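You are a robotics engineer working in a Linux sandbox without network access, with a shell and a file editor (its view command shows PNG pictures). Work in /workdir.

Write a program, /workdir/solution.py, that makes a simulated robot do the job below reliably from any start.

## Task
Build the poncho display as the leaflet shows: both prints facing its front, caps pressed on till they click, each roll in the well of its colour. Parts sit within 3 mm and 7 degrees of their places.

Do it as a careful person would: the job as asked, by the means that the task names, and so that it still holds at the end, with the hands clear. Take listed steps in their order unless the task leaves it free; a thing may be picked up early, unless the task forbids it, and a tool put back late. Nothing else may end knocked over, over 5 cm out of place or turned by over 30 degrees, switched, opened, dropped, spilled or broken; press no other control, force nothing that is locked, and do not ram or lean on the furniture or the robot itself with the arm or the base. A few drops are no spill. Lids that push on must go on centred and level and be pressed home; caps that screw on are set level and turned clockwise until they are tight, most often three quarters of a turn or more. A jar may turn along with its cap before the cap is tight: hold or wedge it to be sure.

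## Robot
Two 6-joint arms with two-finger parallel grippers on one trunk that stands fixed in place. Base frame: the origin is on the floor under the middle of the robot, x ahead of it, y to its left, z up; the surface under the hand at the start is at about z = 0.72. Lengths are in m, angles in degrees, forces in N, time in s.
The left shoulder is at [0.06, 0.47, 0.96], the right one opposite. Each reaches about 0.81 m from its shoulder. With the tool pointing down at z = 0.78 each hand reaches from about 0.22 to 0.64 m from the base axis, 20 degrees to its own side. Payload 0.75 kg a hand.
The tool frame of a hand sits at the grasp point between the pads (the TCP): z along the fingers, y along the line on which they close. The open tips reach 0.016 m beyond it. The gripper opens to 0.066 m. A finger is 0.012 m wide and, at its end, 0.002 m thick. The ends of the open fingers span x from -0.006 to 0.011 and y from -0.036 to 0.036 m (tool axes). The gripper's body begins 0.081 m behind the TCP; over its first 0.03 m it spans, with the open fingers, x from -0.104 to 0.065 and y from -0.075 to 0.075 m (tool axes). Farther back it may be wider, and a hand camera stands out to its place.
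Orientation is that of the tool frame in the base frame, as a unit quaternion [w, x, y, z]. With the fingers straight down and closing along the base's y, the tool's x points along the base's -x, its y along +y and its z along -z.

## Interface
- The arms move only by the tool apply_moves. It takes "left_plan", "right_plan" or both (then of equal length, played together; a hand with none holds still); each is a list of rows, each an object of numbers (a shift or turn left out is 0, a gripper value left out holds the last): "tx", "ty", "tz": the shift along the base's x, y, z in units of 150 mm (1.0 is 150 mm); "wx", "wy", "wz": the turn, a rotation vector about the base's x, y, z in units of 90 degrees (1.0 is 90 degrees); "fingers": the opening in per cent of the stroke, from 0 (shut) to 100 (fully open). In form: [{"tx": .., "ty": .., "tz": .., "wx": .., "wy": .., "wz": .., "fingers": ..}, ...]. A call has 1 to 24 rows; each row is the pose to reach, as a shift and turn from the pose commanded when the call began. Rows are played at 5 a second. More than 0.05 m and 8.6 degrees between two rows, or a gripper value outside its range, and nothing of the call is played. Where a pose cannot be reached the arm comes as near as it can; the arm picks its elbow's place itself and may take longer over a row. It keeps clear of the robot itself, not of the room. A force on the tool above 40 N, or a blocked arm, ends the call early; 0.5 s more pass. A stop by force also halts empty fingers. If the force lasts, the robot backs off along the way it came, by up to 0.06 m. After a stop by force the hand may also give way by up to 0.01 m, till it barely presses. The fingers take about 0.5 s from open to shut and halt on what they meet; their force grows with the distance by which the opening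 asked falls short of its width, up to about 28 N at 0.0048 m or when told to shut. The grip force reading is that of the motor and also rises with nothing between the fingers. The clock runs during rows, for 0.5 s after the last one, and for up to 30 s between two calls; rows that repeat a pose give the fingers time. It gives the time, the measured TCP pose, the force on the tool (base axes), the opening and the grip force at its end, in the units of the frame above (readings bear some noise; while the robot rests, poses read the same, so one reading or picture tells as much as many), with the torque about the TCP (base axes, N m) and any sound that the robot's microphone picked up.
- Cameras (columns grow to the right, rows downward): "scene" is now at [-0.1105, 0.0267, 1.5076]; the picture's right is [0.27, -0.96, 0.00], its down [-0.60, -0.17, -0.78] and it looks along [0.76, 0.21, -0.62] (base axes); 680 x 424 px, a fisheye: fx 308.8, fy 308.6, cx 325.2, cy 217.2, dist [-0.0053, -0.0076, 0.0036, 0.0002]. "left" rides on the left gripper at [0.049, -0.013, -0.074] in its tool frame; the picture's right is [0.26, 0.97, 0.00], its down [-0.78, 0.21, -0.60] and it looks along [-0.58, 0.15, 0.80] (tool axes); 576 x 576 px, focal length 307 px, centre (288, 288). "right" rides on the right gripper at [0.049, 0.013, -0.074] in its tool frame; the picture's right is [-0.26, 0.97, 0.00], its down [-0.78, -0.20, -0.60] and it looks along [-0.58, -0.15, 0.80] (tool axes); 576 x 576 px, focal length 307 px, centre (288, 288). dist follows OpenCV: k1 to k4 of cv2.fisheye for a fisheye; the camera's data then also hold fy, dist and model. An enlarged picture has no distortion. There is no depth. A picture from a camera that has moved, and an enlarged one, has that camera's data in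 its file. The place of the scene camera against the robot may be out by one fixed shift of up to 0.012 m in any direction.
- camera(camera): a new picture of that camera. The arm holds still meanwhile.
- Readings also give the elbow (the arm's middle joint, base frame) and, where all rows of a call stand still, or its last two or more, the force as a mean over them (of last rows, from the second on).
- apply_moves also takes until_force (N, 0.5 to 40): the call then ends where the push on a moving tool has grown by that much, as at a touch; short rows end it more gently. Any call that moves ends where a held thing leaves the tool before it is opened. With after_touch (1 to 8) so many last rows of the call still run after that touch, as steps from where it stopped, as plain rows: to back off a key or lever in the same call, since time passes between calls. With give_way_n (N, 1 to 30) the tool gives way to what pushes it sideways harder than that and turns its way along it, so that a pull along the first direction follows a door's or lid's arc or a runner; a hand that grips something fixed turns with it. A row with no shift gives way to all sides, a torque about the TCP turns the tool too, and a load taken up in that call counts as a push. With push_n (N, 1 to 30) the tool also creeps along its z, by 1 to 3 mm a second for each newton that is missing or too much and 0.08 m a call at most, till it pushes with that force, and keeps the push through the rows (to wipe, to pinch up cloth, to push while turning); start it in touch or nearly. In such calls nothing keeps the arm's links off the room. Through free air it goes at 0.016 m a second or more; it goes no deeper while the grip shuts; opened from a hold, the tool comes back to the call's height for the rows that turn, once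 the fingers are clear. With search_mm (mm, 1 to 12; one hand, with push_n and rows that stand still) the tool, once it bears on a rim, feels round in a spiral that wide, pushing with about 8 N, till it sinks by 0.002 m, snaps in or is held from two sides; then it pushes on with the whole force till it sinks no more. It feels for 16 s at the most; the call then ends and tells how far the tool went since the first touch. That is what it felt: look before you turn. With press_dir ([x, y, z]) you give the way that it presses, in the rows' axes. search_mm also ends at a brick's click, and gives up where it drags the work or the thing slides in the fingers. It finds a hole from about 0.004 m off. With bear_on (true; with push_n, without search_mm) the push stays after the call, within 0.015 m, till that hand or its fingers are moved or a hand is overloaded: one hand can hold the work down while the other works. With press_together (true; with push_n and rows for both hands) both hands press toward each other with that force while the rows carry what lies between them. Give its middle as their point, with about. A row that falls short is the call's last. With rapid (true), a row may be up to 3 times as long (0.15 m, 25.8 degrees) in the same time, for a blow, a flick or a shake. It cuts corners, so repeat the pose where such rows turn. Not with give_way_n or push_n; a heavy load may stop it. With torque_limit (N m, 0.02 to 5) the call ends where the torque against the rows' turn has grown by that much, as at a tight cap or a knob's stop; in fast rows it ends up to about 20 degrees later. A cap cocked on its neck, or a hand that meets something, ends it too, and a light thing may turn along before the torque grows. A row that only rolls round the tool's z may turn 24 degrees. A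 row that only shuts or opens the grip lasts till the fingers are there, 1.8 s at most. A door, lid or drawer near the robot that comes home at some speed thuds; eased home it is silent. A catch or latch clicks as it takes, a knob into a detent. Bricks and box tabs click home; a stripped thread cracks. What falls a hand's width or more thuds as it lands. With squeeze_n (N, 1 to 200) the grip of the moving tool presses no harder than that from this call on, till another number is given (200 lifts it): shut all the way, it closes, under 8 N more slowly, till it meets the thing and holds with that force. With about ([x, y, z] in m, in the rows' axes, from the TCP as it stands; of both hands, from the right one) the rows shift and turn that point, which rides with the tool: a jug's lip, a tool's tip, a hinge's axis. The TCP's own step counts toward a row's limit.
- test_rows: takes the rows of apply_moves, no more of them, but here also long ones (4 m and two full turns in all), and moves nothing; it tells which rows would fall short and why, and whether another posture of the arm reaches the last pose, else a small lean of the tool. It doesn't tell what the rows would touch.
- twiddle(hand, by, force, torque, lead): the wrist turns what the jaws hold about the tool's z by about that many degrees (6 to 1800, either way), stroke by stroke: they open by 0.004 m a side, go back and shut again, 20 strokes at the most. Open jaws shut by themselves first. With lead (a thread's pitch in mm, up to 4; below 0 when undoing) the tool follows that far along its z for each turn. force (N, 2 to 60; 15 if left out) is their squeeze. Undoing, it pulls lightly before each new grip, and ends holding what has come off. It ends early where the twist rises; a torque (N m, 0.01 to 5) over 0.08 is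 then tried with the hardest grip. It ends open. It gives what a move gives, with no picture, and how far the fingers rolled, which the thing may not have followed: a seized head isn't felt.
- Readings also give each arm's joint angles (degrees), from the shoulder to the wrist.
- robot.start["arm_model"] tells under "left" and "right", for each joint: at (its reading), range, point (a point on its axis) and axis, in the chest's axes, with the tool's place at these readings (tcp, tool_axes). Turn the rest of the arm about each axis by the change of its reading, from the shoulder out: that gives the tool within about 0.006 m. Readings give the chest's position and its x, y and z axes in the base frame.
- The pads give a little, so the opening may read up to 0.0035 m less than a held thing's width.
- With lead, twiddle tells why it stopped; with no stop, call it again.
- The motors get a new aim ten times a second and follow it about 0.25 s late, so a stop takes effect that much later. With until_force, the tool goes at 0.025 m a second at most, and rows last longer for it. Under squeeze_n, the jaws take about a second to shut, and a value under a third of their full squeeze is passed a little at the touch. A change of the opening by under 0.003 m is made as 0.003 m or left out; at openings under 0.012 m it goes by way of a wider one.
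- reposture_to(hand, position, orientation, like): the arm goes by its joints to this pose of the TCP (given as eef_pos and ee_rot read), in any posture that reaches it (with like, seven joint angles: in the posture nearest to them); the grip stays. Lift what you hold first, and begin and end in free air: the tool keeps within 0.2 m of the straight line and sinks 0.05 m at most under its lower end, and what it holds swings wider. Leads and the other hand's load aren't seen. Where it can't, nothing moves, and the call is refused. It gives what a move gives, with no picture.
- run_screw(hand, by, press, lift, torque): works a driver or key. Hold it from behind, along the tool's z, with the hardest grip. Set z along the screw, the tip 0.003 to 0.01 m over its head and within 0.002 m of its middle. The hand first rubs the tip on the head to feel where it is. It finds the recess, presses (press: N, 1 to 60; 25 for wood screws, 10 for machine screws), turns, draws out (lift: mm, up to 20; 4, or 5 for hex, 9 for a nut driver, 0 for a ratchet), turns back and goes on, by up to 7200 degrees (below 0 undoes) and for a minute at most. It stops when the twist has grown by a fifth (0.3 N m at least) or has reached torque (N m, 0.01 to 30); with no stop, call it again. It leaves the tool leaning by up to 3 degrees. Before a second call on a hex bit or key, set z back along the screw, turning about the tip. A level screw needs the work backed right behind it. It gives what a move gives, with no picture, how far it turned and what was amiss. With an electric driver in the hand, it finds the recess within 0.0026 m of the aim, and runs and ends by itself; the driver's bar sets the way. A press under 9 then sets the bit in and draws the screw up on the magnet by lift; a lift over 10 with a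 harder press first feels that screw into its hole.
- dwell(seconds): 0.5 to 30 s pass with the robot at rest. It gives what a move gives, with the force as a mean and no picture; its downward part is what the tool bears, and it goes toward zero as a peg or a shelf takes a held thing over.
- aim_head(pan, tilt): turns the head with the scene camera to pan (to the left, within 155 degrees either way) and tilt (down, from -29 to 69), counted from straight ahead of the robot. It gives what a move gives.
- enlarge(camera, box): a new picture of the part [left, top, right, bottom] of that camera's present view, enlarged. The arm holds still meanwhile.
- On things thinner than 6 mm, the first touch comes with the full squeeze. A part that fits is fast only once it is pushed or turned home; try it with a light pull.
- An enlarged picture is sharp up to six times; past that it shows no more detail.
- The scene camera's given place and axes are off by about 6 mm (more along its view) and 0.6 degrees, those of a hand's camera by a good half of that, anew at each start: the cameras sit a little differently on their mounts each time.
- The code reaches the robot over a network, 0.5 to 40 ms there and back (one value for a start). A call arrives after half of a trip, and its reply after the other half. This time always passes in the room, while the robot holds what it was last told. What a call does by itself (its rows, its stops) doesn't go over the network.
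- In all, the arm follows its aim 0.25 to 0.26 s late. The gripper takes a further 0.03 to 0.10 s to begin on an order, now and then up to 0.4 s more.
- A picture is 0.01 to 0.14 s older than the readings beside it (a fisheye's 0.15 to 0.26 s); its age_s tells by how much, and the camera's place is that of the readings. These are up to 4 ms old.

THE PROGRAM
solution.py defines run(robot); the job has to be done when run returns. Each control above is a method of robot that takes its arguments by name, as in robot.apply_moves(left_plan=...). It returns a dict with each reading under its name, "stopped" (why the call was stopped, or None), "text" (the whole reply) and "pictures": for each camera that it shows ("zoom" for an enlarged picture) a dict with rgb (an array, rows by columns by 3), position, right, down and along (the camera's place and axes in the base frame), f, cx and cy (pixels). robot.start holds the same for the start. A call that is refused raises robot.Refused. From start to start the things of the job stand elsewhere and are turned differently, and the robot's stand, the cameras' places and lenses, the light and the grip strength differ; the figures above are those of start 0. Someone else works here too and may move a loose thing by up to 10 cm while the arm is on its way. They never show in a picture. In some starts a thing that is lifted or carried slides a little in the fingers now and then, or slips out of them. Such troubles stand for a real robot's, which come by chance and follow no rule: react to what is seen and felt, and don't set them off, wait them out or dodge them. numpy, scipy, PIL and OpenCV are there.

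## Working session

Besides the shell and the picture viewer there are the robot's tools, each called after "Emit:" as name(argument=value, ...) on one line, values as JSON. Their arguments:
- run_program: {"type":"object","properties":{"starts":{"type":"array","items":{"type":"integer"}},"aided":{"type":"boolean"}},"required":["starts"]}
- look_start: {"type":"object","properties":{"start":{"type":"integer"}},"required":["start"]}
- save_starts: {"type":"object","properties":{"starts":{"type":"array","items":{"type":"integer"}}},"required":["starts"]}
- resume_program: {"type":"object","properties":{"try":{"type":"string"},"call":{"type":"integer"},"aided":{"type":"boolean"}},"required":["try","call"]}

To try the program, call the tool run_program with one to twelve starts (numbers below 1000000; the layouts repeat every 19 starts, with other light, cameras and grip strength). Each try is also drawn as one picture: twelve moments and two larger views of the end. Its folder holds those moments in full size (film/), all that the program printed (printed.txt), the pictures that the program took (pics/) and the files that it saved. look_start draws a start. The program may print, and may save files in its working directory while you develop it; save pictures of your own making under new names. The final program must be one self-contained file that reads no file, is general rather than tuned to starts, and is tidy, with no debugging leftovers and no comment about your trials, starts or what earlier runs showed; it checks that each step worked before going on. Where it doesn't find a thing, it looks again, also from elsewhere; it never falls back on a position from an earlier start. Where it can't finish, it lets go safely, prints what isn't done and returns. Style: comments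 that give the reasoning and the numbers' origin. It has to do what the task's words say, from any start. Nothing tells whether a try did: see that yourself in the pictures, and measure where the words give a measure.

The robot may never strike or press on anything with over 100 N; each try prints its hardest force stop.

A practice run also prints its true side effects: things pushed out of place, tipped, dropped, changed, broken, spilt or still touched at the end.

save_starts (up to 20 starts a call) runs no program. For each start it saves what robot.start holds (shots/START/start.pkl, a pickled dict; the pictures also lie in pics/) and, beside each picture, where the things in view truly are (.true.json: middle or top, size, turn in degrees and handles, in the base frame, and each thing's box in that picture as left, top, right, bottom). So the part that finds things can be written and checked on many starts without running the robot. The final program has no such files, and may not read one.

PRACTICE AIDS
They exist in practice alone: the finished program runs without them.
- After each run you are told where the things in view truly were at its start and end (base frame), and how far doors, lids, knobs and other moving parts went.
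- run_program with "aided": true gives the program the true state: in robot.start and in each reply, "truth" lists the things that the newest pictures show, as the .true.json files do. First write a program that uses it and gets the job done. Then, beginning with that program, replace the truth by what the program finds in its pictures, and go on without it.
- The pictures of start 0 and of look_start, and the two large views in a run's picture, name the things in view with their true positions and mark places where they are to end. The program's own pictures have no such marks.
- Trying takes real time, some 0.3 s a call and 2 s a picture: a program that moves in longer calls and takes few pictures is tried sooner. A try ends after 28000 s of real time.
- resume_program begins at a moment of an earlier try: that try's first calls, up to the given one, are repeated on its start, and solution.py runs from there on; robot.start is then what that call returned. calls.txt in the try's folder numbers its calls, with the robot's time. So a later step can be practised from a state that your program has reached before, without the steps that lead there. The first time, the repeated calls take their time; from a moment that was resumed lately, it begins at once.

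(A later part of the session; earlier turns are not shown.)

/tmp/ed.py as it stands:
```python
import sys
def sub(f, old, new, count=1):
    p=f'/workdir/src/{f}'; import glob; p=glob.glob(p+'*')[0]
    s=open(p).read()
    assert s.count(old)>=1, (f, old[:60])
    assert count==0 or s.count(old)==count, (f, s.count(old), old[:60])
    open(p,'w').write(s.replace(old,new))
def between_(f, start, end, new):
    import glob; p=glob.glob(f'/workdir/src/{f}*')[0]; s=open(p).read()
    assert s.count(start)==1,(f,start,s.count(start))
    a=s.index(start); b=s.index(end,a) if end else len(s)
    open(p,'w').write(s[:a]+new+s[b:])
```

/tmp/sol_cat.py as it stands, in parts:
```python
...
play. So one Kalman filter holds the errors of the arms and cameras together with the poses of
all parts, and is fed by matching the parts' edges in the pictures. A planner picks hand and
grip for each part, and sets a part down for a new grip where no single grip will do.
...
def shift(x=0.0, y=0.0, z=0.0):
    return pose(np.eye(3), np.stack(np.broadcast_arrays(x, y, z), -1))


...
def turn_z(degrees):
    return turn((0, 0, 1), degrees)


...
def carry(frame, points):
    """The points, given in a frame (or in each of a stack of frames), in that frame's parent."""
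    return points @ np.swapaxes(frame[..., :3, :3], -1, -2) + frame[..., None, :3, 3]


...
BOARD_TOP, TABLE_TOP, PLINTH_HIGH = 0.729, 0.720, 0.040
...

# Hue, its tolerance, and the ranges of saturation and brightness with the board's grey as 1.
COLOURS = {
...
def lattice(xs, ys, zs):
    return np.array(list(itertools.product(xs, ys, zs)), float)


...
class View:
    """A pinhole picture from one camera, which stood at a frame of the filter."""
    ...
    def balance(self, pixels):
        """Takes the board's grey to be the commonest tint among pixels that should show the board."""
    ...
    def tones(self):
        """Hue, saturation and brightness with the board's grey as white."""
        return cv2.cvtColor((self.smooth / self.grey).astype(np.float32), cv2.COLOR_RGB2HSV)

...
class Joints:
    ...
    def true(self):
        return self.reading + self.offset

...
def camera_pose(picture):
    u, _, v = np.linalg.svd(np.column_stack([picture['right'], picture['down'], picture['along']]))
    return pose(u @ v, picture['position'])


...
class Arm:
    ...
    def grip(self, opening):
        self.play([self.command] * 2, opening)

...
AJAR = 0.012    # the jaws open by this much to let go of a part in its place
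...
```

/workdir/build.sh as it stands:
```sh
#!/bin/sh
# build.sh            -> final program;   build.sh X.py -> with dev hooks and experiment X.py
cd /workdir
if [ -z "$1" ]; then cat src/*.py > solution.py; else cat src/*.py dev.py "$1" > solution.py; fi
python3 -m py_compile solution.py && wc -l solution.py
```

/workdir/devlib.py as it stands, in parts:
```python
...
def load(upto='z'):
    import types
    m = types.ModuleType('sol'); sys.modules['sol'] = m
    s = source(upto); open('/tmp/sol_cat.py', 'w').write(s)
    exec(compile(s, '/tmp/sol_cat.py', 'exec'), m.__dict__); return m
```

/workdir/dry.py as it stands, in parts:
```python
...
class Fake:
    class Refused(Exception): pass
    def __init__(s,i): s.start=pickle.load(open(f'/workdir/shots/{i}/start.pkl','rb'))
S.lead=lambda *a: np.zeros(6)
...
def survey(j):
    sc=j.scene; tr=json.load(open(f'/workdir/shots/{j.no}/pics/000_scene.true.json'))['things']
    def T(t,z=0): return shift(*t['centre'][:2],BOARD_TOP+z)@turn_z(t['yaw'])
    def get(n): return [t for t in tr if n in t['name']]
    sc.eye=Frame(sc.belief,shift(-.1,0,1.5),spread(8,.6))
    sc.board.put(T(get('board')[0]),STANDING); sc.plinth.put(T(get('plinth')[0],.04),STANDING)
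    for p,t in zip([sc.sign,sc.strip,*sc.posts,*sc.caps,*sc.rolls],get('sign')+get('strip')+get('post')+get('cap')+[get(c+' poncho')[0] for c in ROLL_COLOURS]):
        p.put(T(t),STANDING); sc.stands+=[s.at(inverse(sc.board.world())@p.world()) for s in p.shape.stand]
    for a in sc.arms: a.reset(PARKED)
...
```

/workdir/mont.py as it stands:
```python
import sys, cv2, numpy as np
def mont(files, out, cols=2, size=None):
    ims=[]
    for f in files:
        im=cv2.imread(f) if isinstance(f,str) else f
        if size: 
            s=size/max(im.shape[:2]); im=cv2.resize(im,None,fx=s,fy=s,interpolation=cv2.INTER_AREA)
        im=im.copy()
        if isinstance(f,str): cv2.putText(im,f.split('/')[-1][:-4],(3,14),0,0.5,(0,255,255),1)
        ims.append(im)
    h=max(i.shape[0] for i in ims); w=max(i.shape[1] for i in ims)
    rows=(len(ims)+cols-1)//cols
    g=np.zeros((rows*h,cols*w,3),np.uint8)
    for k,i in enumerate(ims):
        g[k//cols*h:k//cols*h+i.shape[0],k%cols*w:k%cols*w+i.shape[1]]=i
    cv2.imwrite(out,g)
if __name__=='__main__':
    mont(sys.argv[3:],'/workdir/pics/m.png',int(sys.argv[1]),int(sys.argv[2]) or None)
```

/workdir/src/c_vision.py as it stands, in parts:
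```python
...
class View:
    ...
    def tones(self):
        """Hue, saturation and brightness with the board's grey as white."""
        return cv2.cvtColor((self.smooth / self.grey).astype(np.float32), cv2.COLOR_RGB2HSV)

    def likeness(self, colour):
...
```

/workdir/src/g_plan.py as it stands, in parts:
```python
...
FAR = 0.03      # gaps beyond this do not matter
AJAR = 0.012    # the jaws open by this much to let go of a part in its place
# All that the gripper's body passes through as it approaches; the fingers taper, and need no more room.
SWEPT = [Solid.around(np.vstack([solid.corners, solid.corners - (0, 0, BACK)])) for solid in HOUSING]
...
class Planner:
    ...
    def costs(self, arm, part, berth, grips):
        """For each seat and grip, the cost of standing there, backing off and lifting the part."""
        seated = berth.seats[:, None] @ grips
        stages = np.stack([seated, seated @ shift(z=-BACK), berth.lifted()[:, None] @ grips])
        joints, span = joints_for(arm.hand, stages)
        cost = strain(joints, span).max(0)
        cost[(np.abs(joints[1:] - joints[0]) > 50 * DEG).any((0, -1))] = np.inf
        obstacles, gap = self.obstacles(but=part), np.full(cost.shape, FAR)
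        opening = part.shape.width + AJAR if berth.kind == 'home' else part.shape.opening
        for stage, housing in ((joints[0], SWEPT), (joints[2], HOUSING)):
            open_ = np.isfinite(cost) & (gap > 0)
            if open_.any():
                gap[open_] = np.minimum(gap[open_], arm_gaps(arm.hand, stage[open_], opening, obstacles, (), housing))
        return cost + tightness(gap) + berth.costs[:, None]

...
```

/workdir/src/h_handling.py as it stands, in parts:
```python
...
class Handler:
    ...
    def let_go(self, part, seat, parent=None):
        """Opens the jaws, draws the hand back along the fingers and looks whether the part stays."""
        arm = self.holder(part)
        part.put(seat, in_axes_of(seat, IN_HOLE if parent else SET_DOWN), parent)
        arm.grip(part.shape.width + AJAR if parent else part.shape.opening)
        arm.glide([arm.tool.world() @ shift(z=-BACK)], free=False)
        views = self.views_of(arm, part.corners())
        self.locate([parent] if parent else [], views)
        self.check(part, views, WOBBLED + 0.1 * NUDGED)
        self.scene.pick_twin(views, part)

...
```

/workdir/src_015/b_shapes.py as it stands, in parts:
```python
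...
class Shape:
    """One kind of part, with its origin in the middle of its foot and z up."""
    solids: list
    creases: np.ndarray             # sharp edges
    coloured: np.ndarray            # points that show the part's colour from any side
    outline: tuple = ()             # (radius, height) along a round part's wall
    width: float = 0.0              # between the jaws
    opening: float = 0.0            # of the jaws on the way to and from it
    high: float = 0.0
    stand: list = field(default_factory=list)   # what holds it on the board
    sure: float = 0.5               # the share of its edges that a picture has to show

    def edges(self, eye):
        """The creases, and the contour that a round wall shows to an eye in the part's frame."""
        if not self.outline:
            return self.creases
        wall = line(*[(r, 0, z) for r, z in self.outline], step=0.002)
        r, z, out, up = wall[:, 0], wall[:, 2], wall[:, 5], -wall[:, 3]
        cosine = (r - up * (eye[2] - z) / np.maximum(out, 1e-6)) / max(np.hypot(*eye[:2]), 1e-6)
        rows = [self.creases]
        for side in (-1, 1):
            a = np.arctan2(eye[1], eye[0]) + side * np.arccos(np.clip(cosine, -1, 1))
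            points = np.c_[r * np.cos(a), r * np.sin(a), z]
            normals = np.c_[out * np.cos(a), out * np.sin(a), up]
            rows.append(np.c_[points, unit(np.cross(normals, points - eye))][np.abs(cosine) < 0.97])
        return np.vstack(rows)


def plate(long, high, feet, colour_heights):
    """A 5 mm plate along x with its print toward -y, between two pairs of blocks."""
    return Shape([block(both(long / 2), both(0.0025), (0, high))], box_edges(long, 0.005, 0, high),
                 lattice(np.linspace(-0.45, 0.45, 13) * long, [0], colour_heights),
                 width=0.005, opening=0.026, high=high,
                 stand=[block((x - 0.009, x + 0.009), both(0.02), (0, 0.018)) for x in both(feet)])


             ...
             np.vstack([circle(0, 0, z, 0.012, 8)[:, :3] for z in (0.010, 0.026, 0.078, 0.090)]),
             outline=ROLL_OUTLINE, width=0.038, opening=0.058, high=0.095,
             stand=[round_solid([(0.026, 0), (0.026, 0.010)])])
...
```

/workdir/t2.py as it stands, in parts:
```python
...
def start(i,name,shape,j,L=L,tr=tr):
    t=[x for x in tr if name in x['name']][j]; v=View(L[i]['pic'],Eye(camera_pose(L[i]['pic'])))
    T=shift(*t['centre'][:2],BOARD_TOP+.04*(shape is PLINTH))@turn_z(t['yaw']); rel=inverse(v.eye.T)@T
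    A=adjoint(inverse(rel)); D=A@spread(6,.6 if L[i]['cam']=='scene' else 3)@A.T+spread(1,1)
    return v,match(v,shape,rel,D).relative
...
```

```bash
cd /workdir; grep -n AJAR src/*; python3 - <<'E'
import sys; sys.path.insert(0,'/tmp')
from ed import *
sub('g','''AJAR = 0.012    # the jaws open by this much to let go of a part in its place
''','')
sub('g','''opening = part.shape.width + AJAR if berth.kind == 'home' else part.shape.opening''','''opening = part.shape.opening - part.shape.cramped * (berth.kind == 'home')''')
sub('h','''arm.grip(part.shape.width + AJAR if parent else part.shape.opening)''','''arm.grip(part.shape.opening - part.shape.cramped * bool(parent))''')
sub('b','''    high: float = 0.0
''','''    cramped: float = 0.0            # by this much less in its place, for want of room
    high: float = 0.0
''')
sub('b','''width=0.038, opening=0.058, high=0.095,''','''width=0.038, opening=0.058, cramped=0.008, high=0.095,''')
sub('b','''width=0.005, opening=0.026, high=high,''','''width=0.005, opening=0.026, cramped=0.006, high=high,''')
E
./build.sh; (OMP_NUM_THREADS=1 python3 dry.py 2 3 14 0 4 8 18 1 7 > /tmp/dryA.txt 2>&1 &) ; OMP_NUM_THREADS=1 python3 dry.py 11 6 17 5 9 10 12 13 15 16 > /tmp/dryB.txt 2>&1; sleep 15; cut -c1-60 /tmp/dryA.txt /tmp/dryB.txt | grep -v built; cat devlib.py; ls t*.py; sed -n 1,60p t11.py
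```

```text
src/g_plan.py:7:AJAR = 0.012    # the jaws open by this much to let go of a part in its place
src/g_plan.py:170:        opening = part.shape.width + AJAR if berth.kind == 'home' else part.shape.opening
src/h_handling.py:247:        arm.grip(part.shape.width + AJAR if parent else part.shape.opening)
2393 solution.py
2 sim 680s cpu 37s slide50->(0.428,0.001) pos:R1[x0 z145 l60
3 sim 697s cpu 38s slide38->(0.473,0.019) pos:R3[x0 z145 l72
14 sim 743s cpu 37s slide38->(0.529,0.028) pos:R5[x0 z130 l6
0 sim 671s cpu 29s slide21->(0.475,-0.003) pos:R2[x0 z145 l7
4 sim 628s cpu 18s slide69->(0.483,-0.007) pos:R5[x0 z70 l49
8 sim 600s cpu 18s slide61->(0.490,-0.000) pos:R5[x0 z90 l49
18 sim 675s cpu 24s slide50->(0.549,-0.076) slide66->(0.483,
1 sim 603s cpu 20s slide84->(0.440,0.024) pos:R4[x0 z70 l49]
7 sim 618s cpu 23s slide71->(0.430,0.073) pos:R4[x0 z70 l49]
11 sim 685s cpu 35s slide28->(0.475,-0.003) pos:R2[x0 z145 l
6 sim 681s cpu 31s slide76->(0.430,-0.000) pos:R1[x0 z145 l6
17 sim 666s cpu 33s slide57->(0.432,-0.001) pos:R1[x0 z145 l
5 sim 563s cpu 21s pos:R4[x0 z70 l49]r pos:L0[x-0 z70 l49] p
9 sim 575s cpu 19s pos:R4[x0 z70 l49]r pos:L0[x0 z70 l60] po
10 sim 563s cpu 16s pos:R4[x0 z70 l49]r pos:L0[x0 z70 l60] p
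12 sim 602s cpu 20s slide117->(0.431,-0.017) pos:R4[x0 z70 l
13 sim 572s cpu 23s pos:R4[x0 z70 l49]r pos:L0[x0 z70 l60] p
15 sim 611s cpu 19s slide48->(0.430,-0.001) pos:R4[x0 z70 l4
16 sim 610s cpu 23s slide63->(0.443,-0.002) pos:R4[x0 z70 l4
import pickle, json, glob, os, sys, time
import numpy as np, cv2
np.set_printoptions(precision=4, suppress=True, linewidth=170)
def source(upto='z'):
    return ''.join(open(f).read() for f in sorted(glob.glob('/workdir/src/*.py')) if os.path.basename(f)[0] <= upto)
def load(upto='z'):
    import types
    m = types.ModuleType('sol'); sys.modules['sol'] = m
    s = source(upto); open('/tmp/sol_cat.py', 'w').write(s)
    exec(compile(s, '/tmp/sol_cat.py', 'exec'), m.__dict__); return m
t1.py
t10.py
t11.py
t2.py
t3.py
t4.py
t5.py
t6.py
t7.py
t8.py
t9.py
from dry import *
_route=Planner.route
def route(s,arm,goal,opening,part=None):
    try: return _route(s,arm,goal,opening,part)
    except Trouble:
        ends=np.array([arm.joints.true(),goal]); load=None if part is None else carry(part.local,SKINS[part.shape])
        print('NOWAY',np.degrees(ends).round(),tool_at(arm.hand,ends)[:,:3,3],arm_gaps(arm.hand,ends,opening,s.obstacles(arm,part),load),part and part.name); raise
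Planner.route=route
for i in map(int,sys.argv[1:]):
    j=make(i); j.build(); print(i,' '.join(OUT),j.scene.plinth.world()[:2,3],j.scene.board.world()[:2,3])
```

Emit:
save_starts(starts=[200,201,202,203,204,205,206,207,208,209,210,211,212,213,214,215,216,217,218,219])

```text
shots/200: start.pkl, pics/000_scene.true.json, pics/000_right.true.json, pics/000_left.true.json
shots/201: start.pkl, pics/000_scene.true.json, pics/000_right.true.json, pics/000_left.true.json
shots/202: start.pkl, pics/000_scene.true.json, pics/000_right.true.json, pics/000_left.true.json
shots/203: start.pkl, pics/000_scene.true.json, pics/000_right.true.json, pics/000_left.true.json
shots/204: start.pkl, pics/000_scene.true.json, pics/000_right.true.json, pics/000_left.true.json
shots/205: start.pkl, pics/000_scene.true.json, pics/000_right.true.json, pics/000_left.true.json
shots/206: start.pkl, pics/000_scene.true.json, pics/000_right.true.json, pics/000_left.true.json
shots/207: start.pkl, pics/000_scene.true.json, pics/000_right.true.json, pics/000_left.true.json
shots/208: start.pkl, pics/000_scene.true.json, pics/000_right.true.json, pics/000_left.true.json
shots/209: start.pkl, pics/000_scene.true.json, pics/000_right.true.json, pics/000_left.true.json
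shots/210: start.pkl, pics/000_scene.true.json, pics/000_right.true.json, pics/000_left.true.json
shots/211: start.pkl, pics/000_scene.true.json, pics/000_right.true.json, pics/000_left.true.json
shots/212: start.pkl, pics/000_scene.true.json, pics/000_right.true.json, pics/000_left.true.json
shots/213: start.pkl, pics/000_scene.true.json, pics/000_right.true.json, pics/000_left.true.json
shots/214: start.pkl, pics/000_scene.true.json, pics/000_right.true.json, pics/000_left.true.json
shots/215: start.pkl, pics/000_scene.true.json, pics/000_right.true.json, pics/000_left.true.json
shots/216: start.pkl, pics/000_scene.true.json, pics/000_right.true.json, pics/000_left.true.json
shots/217: start.pkl, pics/000_scene.true.json, pics/000_right.true.json, pics/000_left.true.json
shots/218: start.pkl, pics/000_scene.true.json, pics/000_right.true.json, pics/000_left.true.json
shots/219: start.pkl, pics/000_scene.true.json, pics/000_right.true.json, pics/000_left.true.json
```

```bash
cd /workdir; cat > col2.py <<'E'
from devlib import *
from mont import mont
S=load('f'); globals().update({k:v for k,v in S.__dict__.items() if not k.startswith('__')})
def proj(p,P):
    C=(np.array(P)-p['position'])@np.column_stack([p['right'],p['down'],p['along']])
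    r=np.hypot(C[:,0],C[:,1]); t=np.arctan2(r,C[:,2]); d=t*(1+sum(k*t**(2*i+2) for i,k in enumerate(p['dist'])))
    return np.c_[p['f']*d*C[:,0]/r+p['cx']-.5,p['fy']*d*C[:,1]/r+p['cy']-.5]
from collections import defaultdict
D=defaultdict(list); ims=[]; G=[]
for d in sorted(glob.glob('shots/*'),key=lambda s:int(s[6:])):
    s=pickle.load(open(d+'/start.pkl','rb')); t=json.load(open(d+'/pics/000_scene.true.json'))['things']; p=s['pictures']['scene']
    v=View(p,None); L=lattice(np.linspace(-0.38, 0.38, 77), np.linspace(-0.14, 0.14, 29), [0])
    b=[x for x in t if 'board' in x['name']][0]
    v.balance(proj(p,carry(shift(0.44,0,BOARD_TOP)@turn_z(90),L))); g0=v.grey
    v.balance(proj(p,carry(shift(*b['centre'][:2],BOARD_TOP)@turn_z(b['yaw']),L))); g=v.grey
    G.append((d[6:],g0,g)); hsv=v.tones()
    ims.append((np.abs(np.log(g/g.mean())).max(),d[6:],np.hstack([p['rgb'][120:330,220:620],np.clip(p['rgb']/g*110,0,255).astype(np.uint8)[120:330,220:620]])))
    for x in t:
        n=x['name']
        if 'board' in n or 'box' not in x: continue
        x0,y0,x1,y1=x['box']; c=hsv[max(y0-3,0):y1+3,x0-3:x1+3].reshape(-1,3); h,sa,vv=c.T
        H={'red':0,'orange':26,'yellow':51,'green':125,'blue':218,'purple':275}; k=n.split()[0]
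        if k in H: m=(np.abs((h-H[k]+180)%360-180)<(12 if H[k]<60 else 35))&(sa>.4)&(vv>.8)
        elif 'plinth' in n: m=(np.abs(h-170)<35)&(sa>.25)
        elif 'cap' in n or 'strip' in n: m=(sa>.5)&(np.abs(h-39)<15)
        elif 'post' in n: m=(vv>1.15)&(sa<.6)&(sa>.1)
        else: m=(vv>1.0)&(sa<.3)&(sa>.06)
        if m.sum()>5: D[n].append(np.median(c[m],0))
np.set_printoptions(precision=2)
for n,g0,g in G:
    if np.abs(np.log(g0/g)).max()>.08 or np.abs(np.log(g/g.mean())).max()>.15: print(n,g0.round(),g.round())
print('brightness',np.percentile([g.mean() for _,_,g in G],[0,10,50,90,100]))
for k,v in D.items():
    v=np.array(v)
    if 'red' in k: v[:,0]=(v[:,0]+180)%360-180
    print(k.ljust(20),len(v),*np.percentile(v,[0,5,50,95,100],axis=0).T)
ims.sort(key=lambda e:-e[0]); out=[]
for _,n,im in ims[:8]:
    im=np.ascontiguousarray(im[...,::-1]); cv2.putText(im,n,(3,14),0,.5,(0,255,255),1); out.append(im)
cv2.imwrite('pics/m.png',np.vstack([np.hstack(out[i:i+2]) for i in range(0,8,2)]))
E
python3 col2.py
```

```text
7 [125. 105.  92.] [122. 103.  90.]
10 [107.  94.  81.] [101.  87.  75.]
55 [171. 104.  76.] [166. 101.  74.]
106 [109.  93.  80.] [109.  93.  80.]
114 [110.  93.  82.] [110.  92.  81.]
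201 [82. 71. 61.] [83. 72. 62.]
215 [139. 119. 100.] [135. 115.  97.]
219 [170. 158. 143.] [156. 145. 131.]
brightness [ 69.35  83.25 109.62 131.1  154.34]
display plinth       59 [169.08 170.74 172.93 177.87 180.18] [0.43 0.44 0.46 0.48 0.49] [0.83 0.86 0.97 1.11 1.18]
display sign         59 [ 33.79  36.17  40.96 151.73 190.11] [0.07 0.08 0.11 0.15 0.16] [1.08 1.14 1.26 1.38 1.43]
shelf strip          59 [38.24 38.51 40.25 41.89 43.61] [0.63 0.64 0.68 0.73 0.74] [0.5  0.57 0.73 1.11 1.36]
grooved post         116 [30.64 32.61 36.78 42.29 47.15] [0.12 0.21 0.32 0.4  0.46] [1.19 1.21 1.31 1.56 1.7 ]
red poncho roll      59 [-7.13 -5.15  1.83  9.3  11.45] [0.62 0.63 0.67 0.71 0.73] [1.13 1.16 1.34 1.69 1.81]
orange poncho roll   59 [25.23 25.5  27.32 28.92 30.29] [0.61 0.65 0.71 0.78 0.81] [1.24 1.26 1.49 1.73 2.02]
yellow poncho roll   59 [46.37 48.02 49.8  53.03 54.67] [0.48 0.61 0.67 0.71 0.73] [1.19 1.25 1.48 1.91 2.2 ]
green poncho roll    59 [121.56 123.84 126.49 131.04 136.35] [0.51 0.51 0.53 0.55 0.56] [1.01 1.02 1.15 1.52 1.67]
blue poncho roll     58 [218.81 219.23 220.87 221.77 222.91] [0.56 0.6  0.65 0.68 0.7 ] [0.97 1.27 1.49 1.85 2.05]
purple poncho roll   59 [262.12 265.53 270.84 274.54 276.77] [0.52 0.52 0.55 0.57 0.59] [1.06 1.17 1.3  1.61 1.82]
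drop cap             118 [36.53 37.18 38.6  39.79 40.29] [0.57 0.58 0.62 0.67 0.71] [0.65 0.79 1.06 1.29 1.44]
poncho display leaflet 15 [ 44.74  44.8  157.28 212.78 213.22] [0.08 0.09 0.12 0.19 0.2 ] [1.19 1.23 1.73 2.6  2.7 ]
```

View /workdir/pics/m.png

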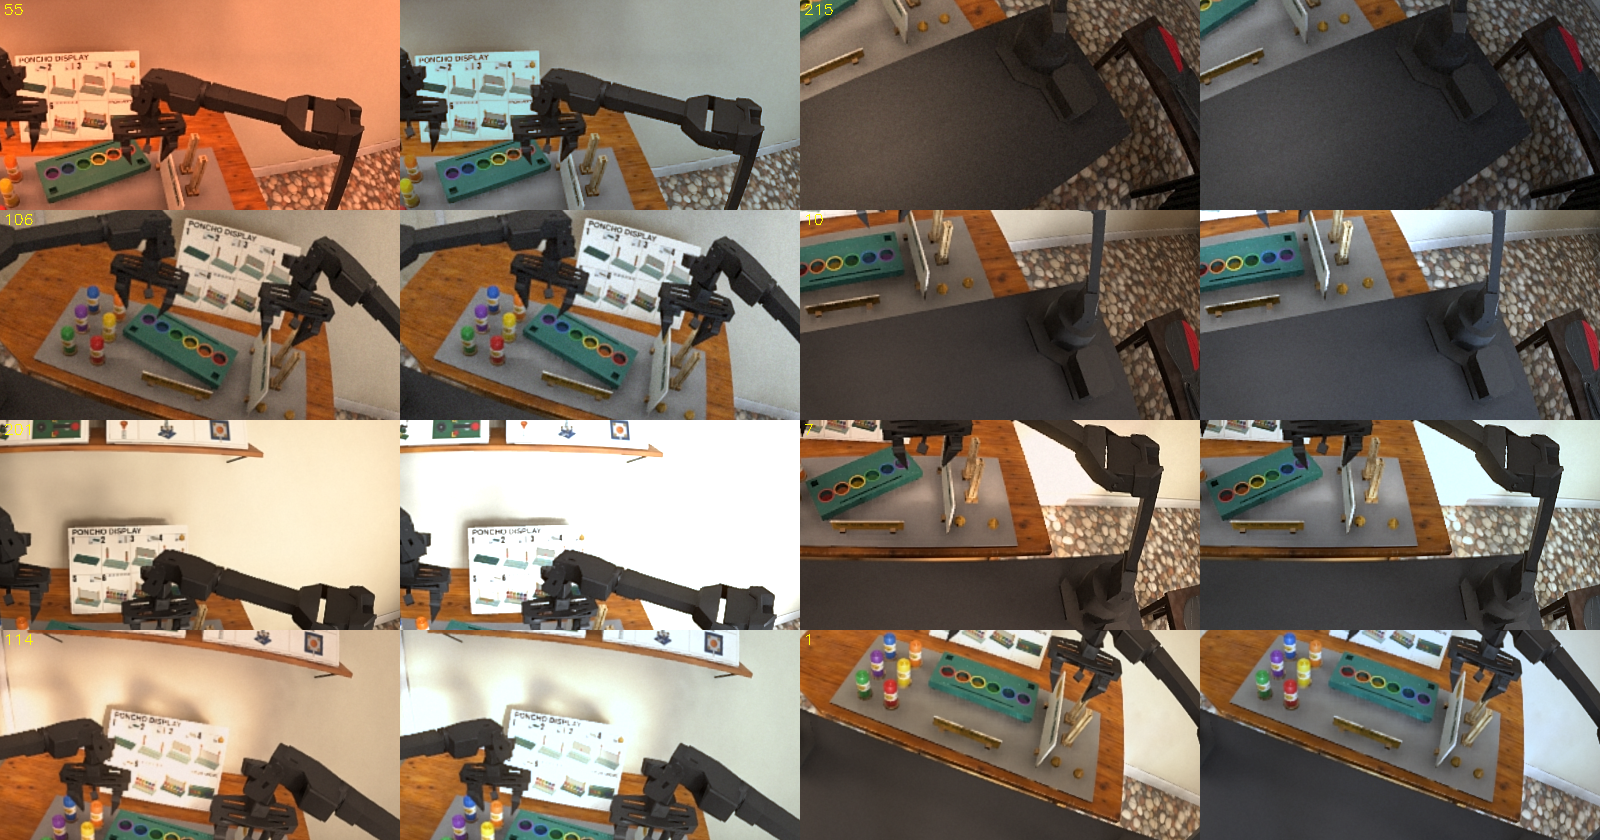

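```bash
cd /workdir; python3 - <<'E'
import sys; sys.path.insert(0,'/tmp')
from ed import *
sub('c','''        return cv2.cvtColor((self.smooth / self.grey).astype(np.float32), cv2.COLOR_RGB2HSV)
''','''        balanced = self.smooth / self.grey
        # A channel that has run into the camera's limit is taken to be as strong as any other.
        balanced = np.where(self.smooth > 240, balanced.max(-1, keepdims=True), balanced)
        return cv2.cvtColor(balanced.astype(np.float32), cv2.COLOR_RGB2HSV)
''')
E
python3 col2.py | tail -13 | cut -c1-140; cat x3.py; ./build.sh x3.py; rm -rf src_016; cp -r src src_016
```

```text
brightness [ 69.35  83.25 109.62 131.1  154.34]
display plinth       59 [169.08 170.74 172.93 177.87 180.18] [0.43 0.44 0.46 0.48 0.49] [0.83 0.86 0.97 1.11 1.18]
display sign         59 [ 33.79  36.17  40.96 146.35 176.09] [0.07 0.08 0.11 0.15 0.16] [1.08 1.14 1.26 1.38 1.39]
shelf strip          59 [38.24 38.51 40.25 41.89 43.61] [0.63 0.64 0.68 0.73 0.74] [0.5  0.57 0.73 1.11 1.36]
grooved post         116 [30.64 32.61 36.78 42.29 47.15] [0.12 0.21 0.32 0.4  0.46] [1.19 1.21 1.31 1.56 1.7 ]
red poncho roll      59 [-7.13 -5.15  1.83  9.3  11.45] [0.62 0.63 0.67 0.71 0.73] [1.13 1.16 1.34 1.69 1.81]
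orange poncho roll   59 [25.23 25.5  27.32 28.92 30.29] [0.61 0.65 0.71 0.78 0.81] [1.24 1.26 1.49 1.73 2.02]
yellow poncho roll   59 [46.37 48.02 49.8  53.97 55.95] [0.47 0.61 0.67 0.71 0.73] [1.19 1.26 1.48 1.96 2.2 ]
green poncho roll    59 [121.56 123.84 126.49 131.04 136.35] [0.51 0.51 0.53 0.55 0.56] [1.01 1.02 1.15 1.52 1.67]
blue poncho roll     58 [218.81 219.23 220.87 221.77 222.91] [0.56 0.6  0.65 0.68 0.7 ] [0.97 1.27 1.49 1.85 2.05]
purple poncho roll   59 [262.12 265.53 270.84 274.54 276.77] [0.52 0.52 0.55 0.57 0.59] [1.06 1.17 1.3  1.61 1.82]
drop cap             118 [36.53 37.18 38.6  39.79 40.29] [0.57 0.58 0.62 0.67 0.71] [0.65 0.79 1.06 1.29 1.44]
poncho display leaflet 15 [ 44.59  44.69  93.9  209.91 212.6 ] [0.08 0.09 0.11 0.15 0.15] [1.19 1.23 1.56 2.27 2.34]

2509 solution.py
```

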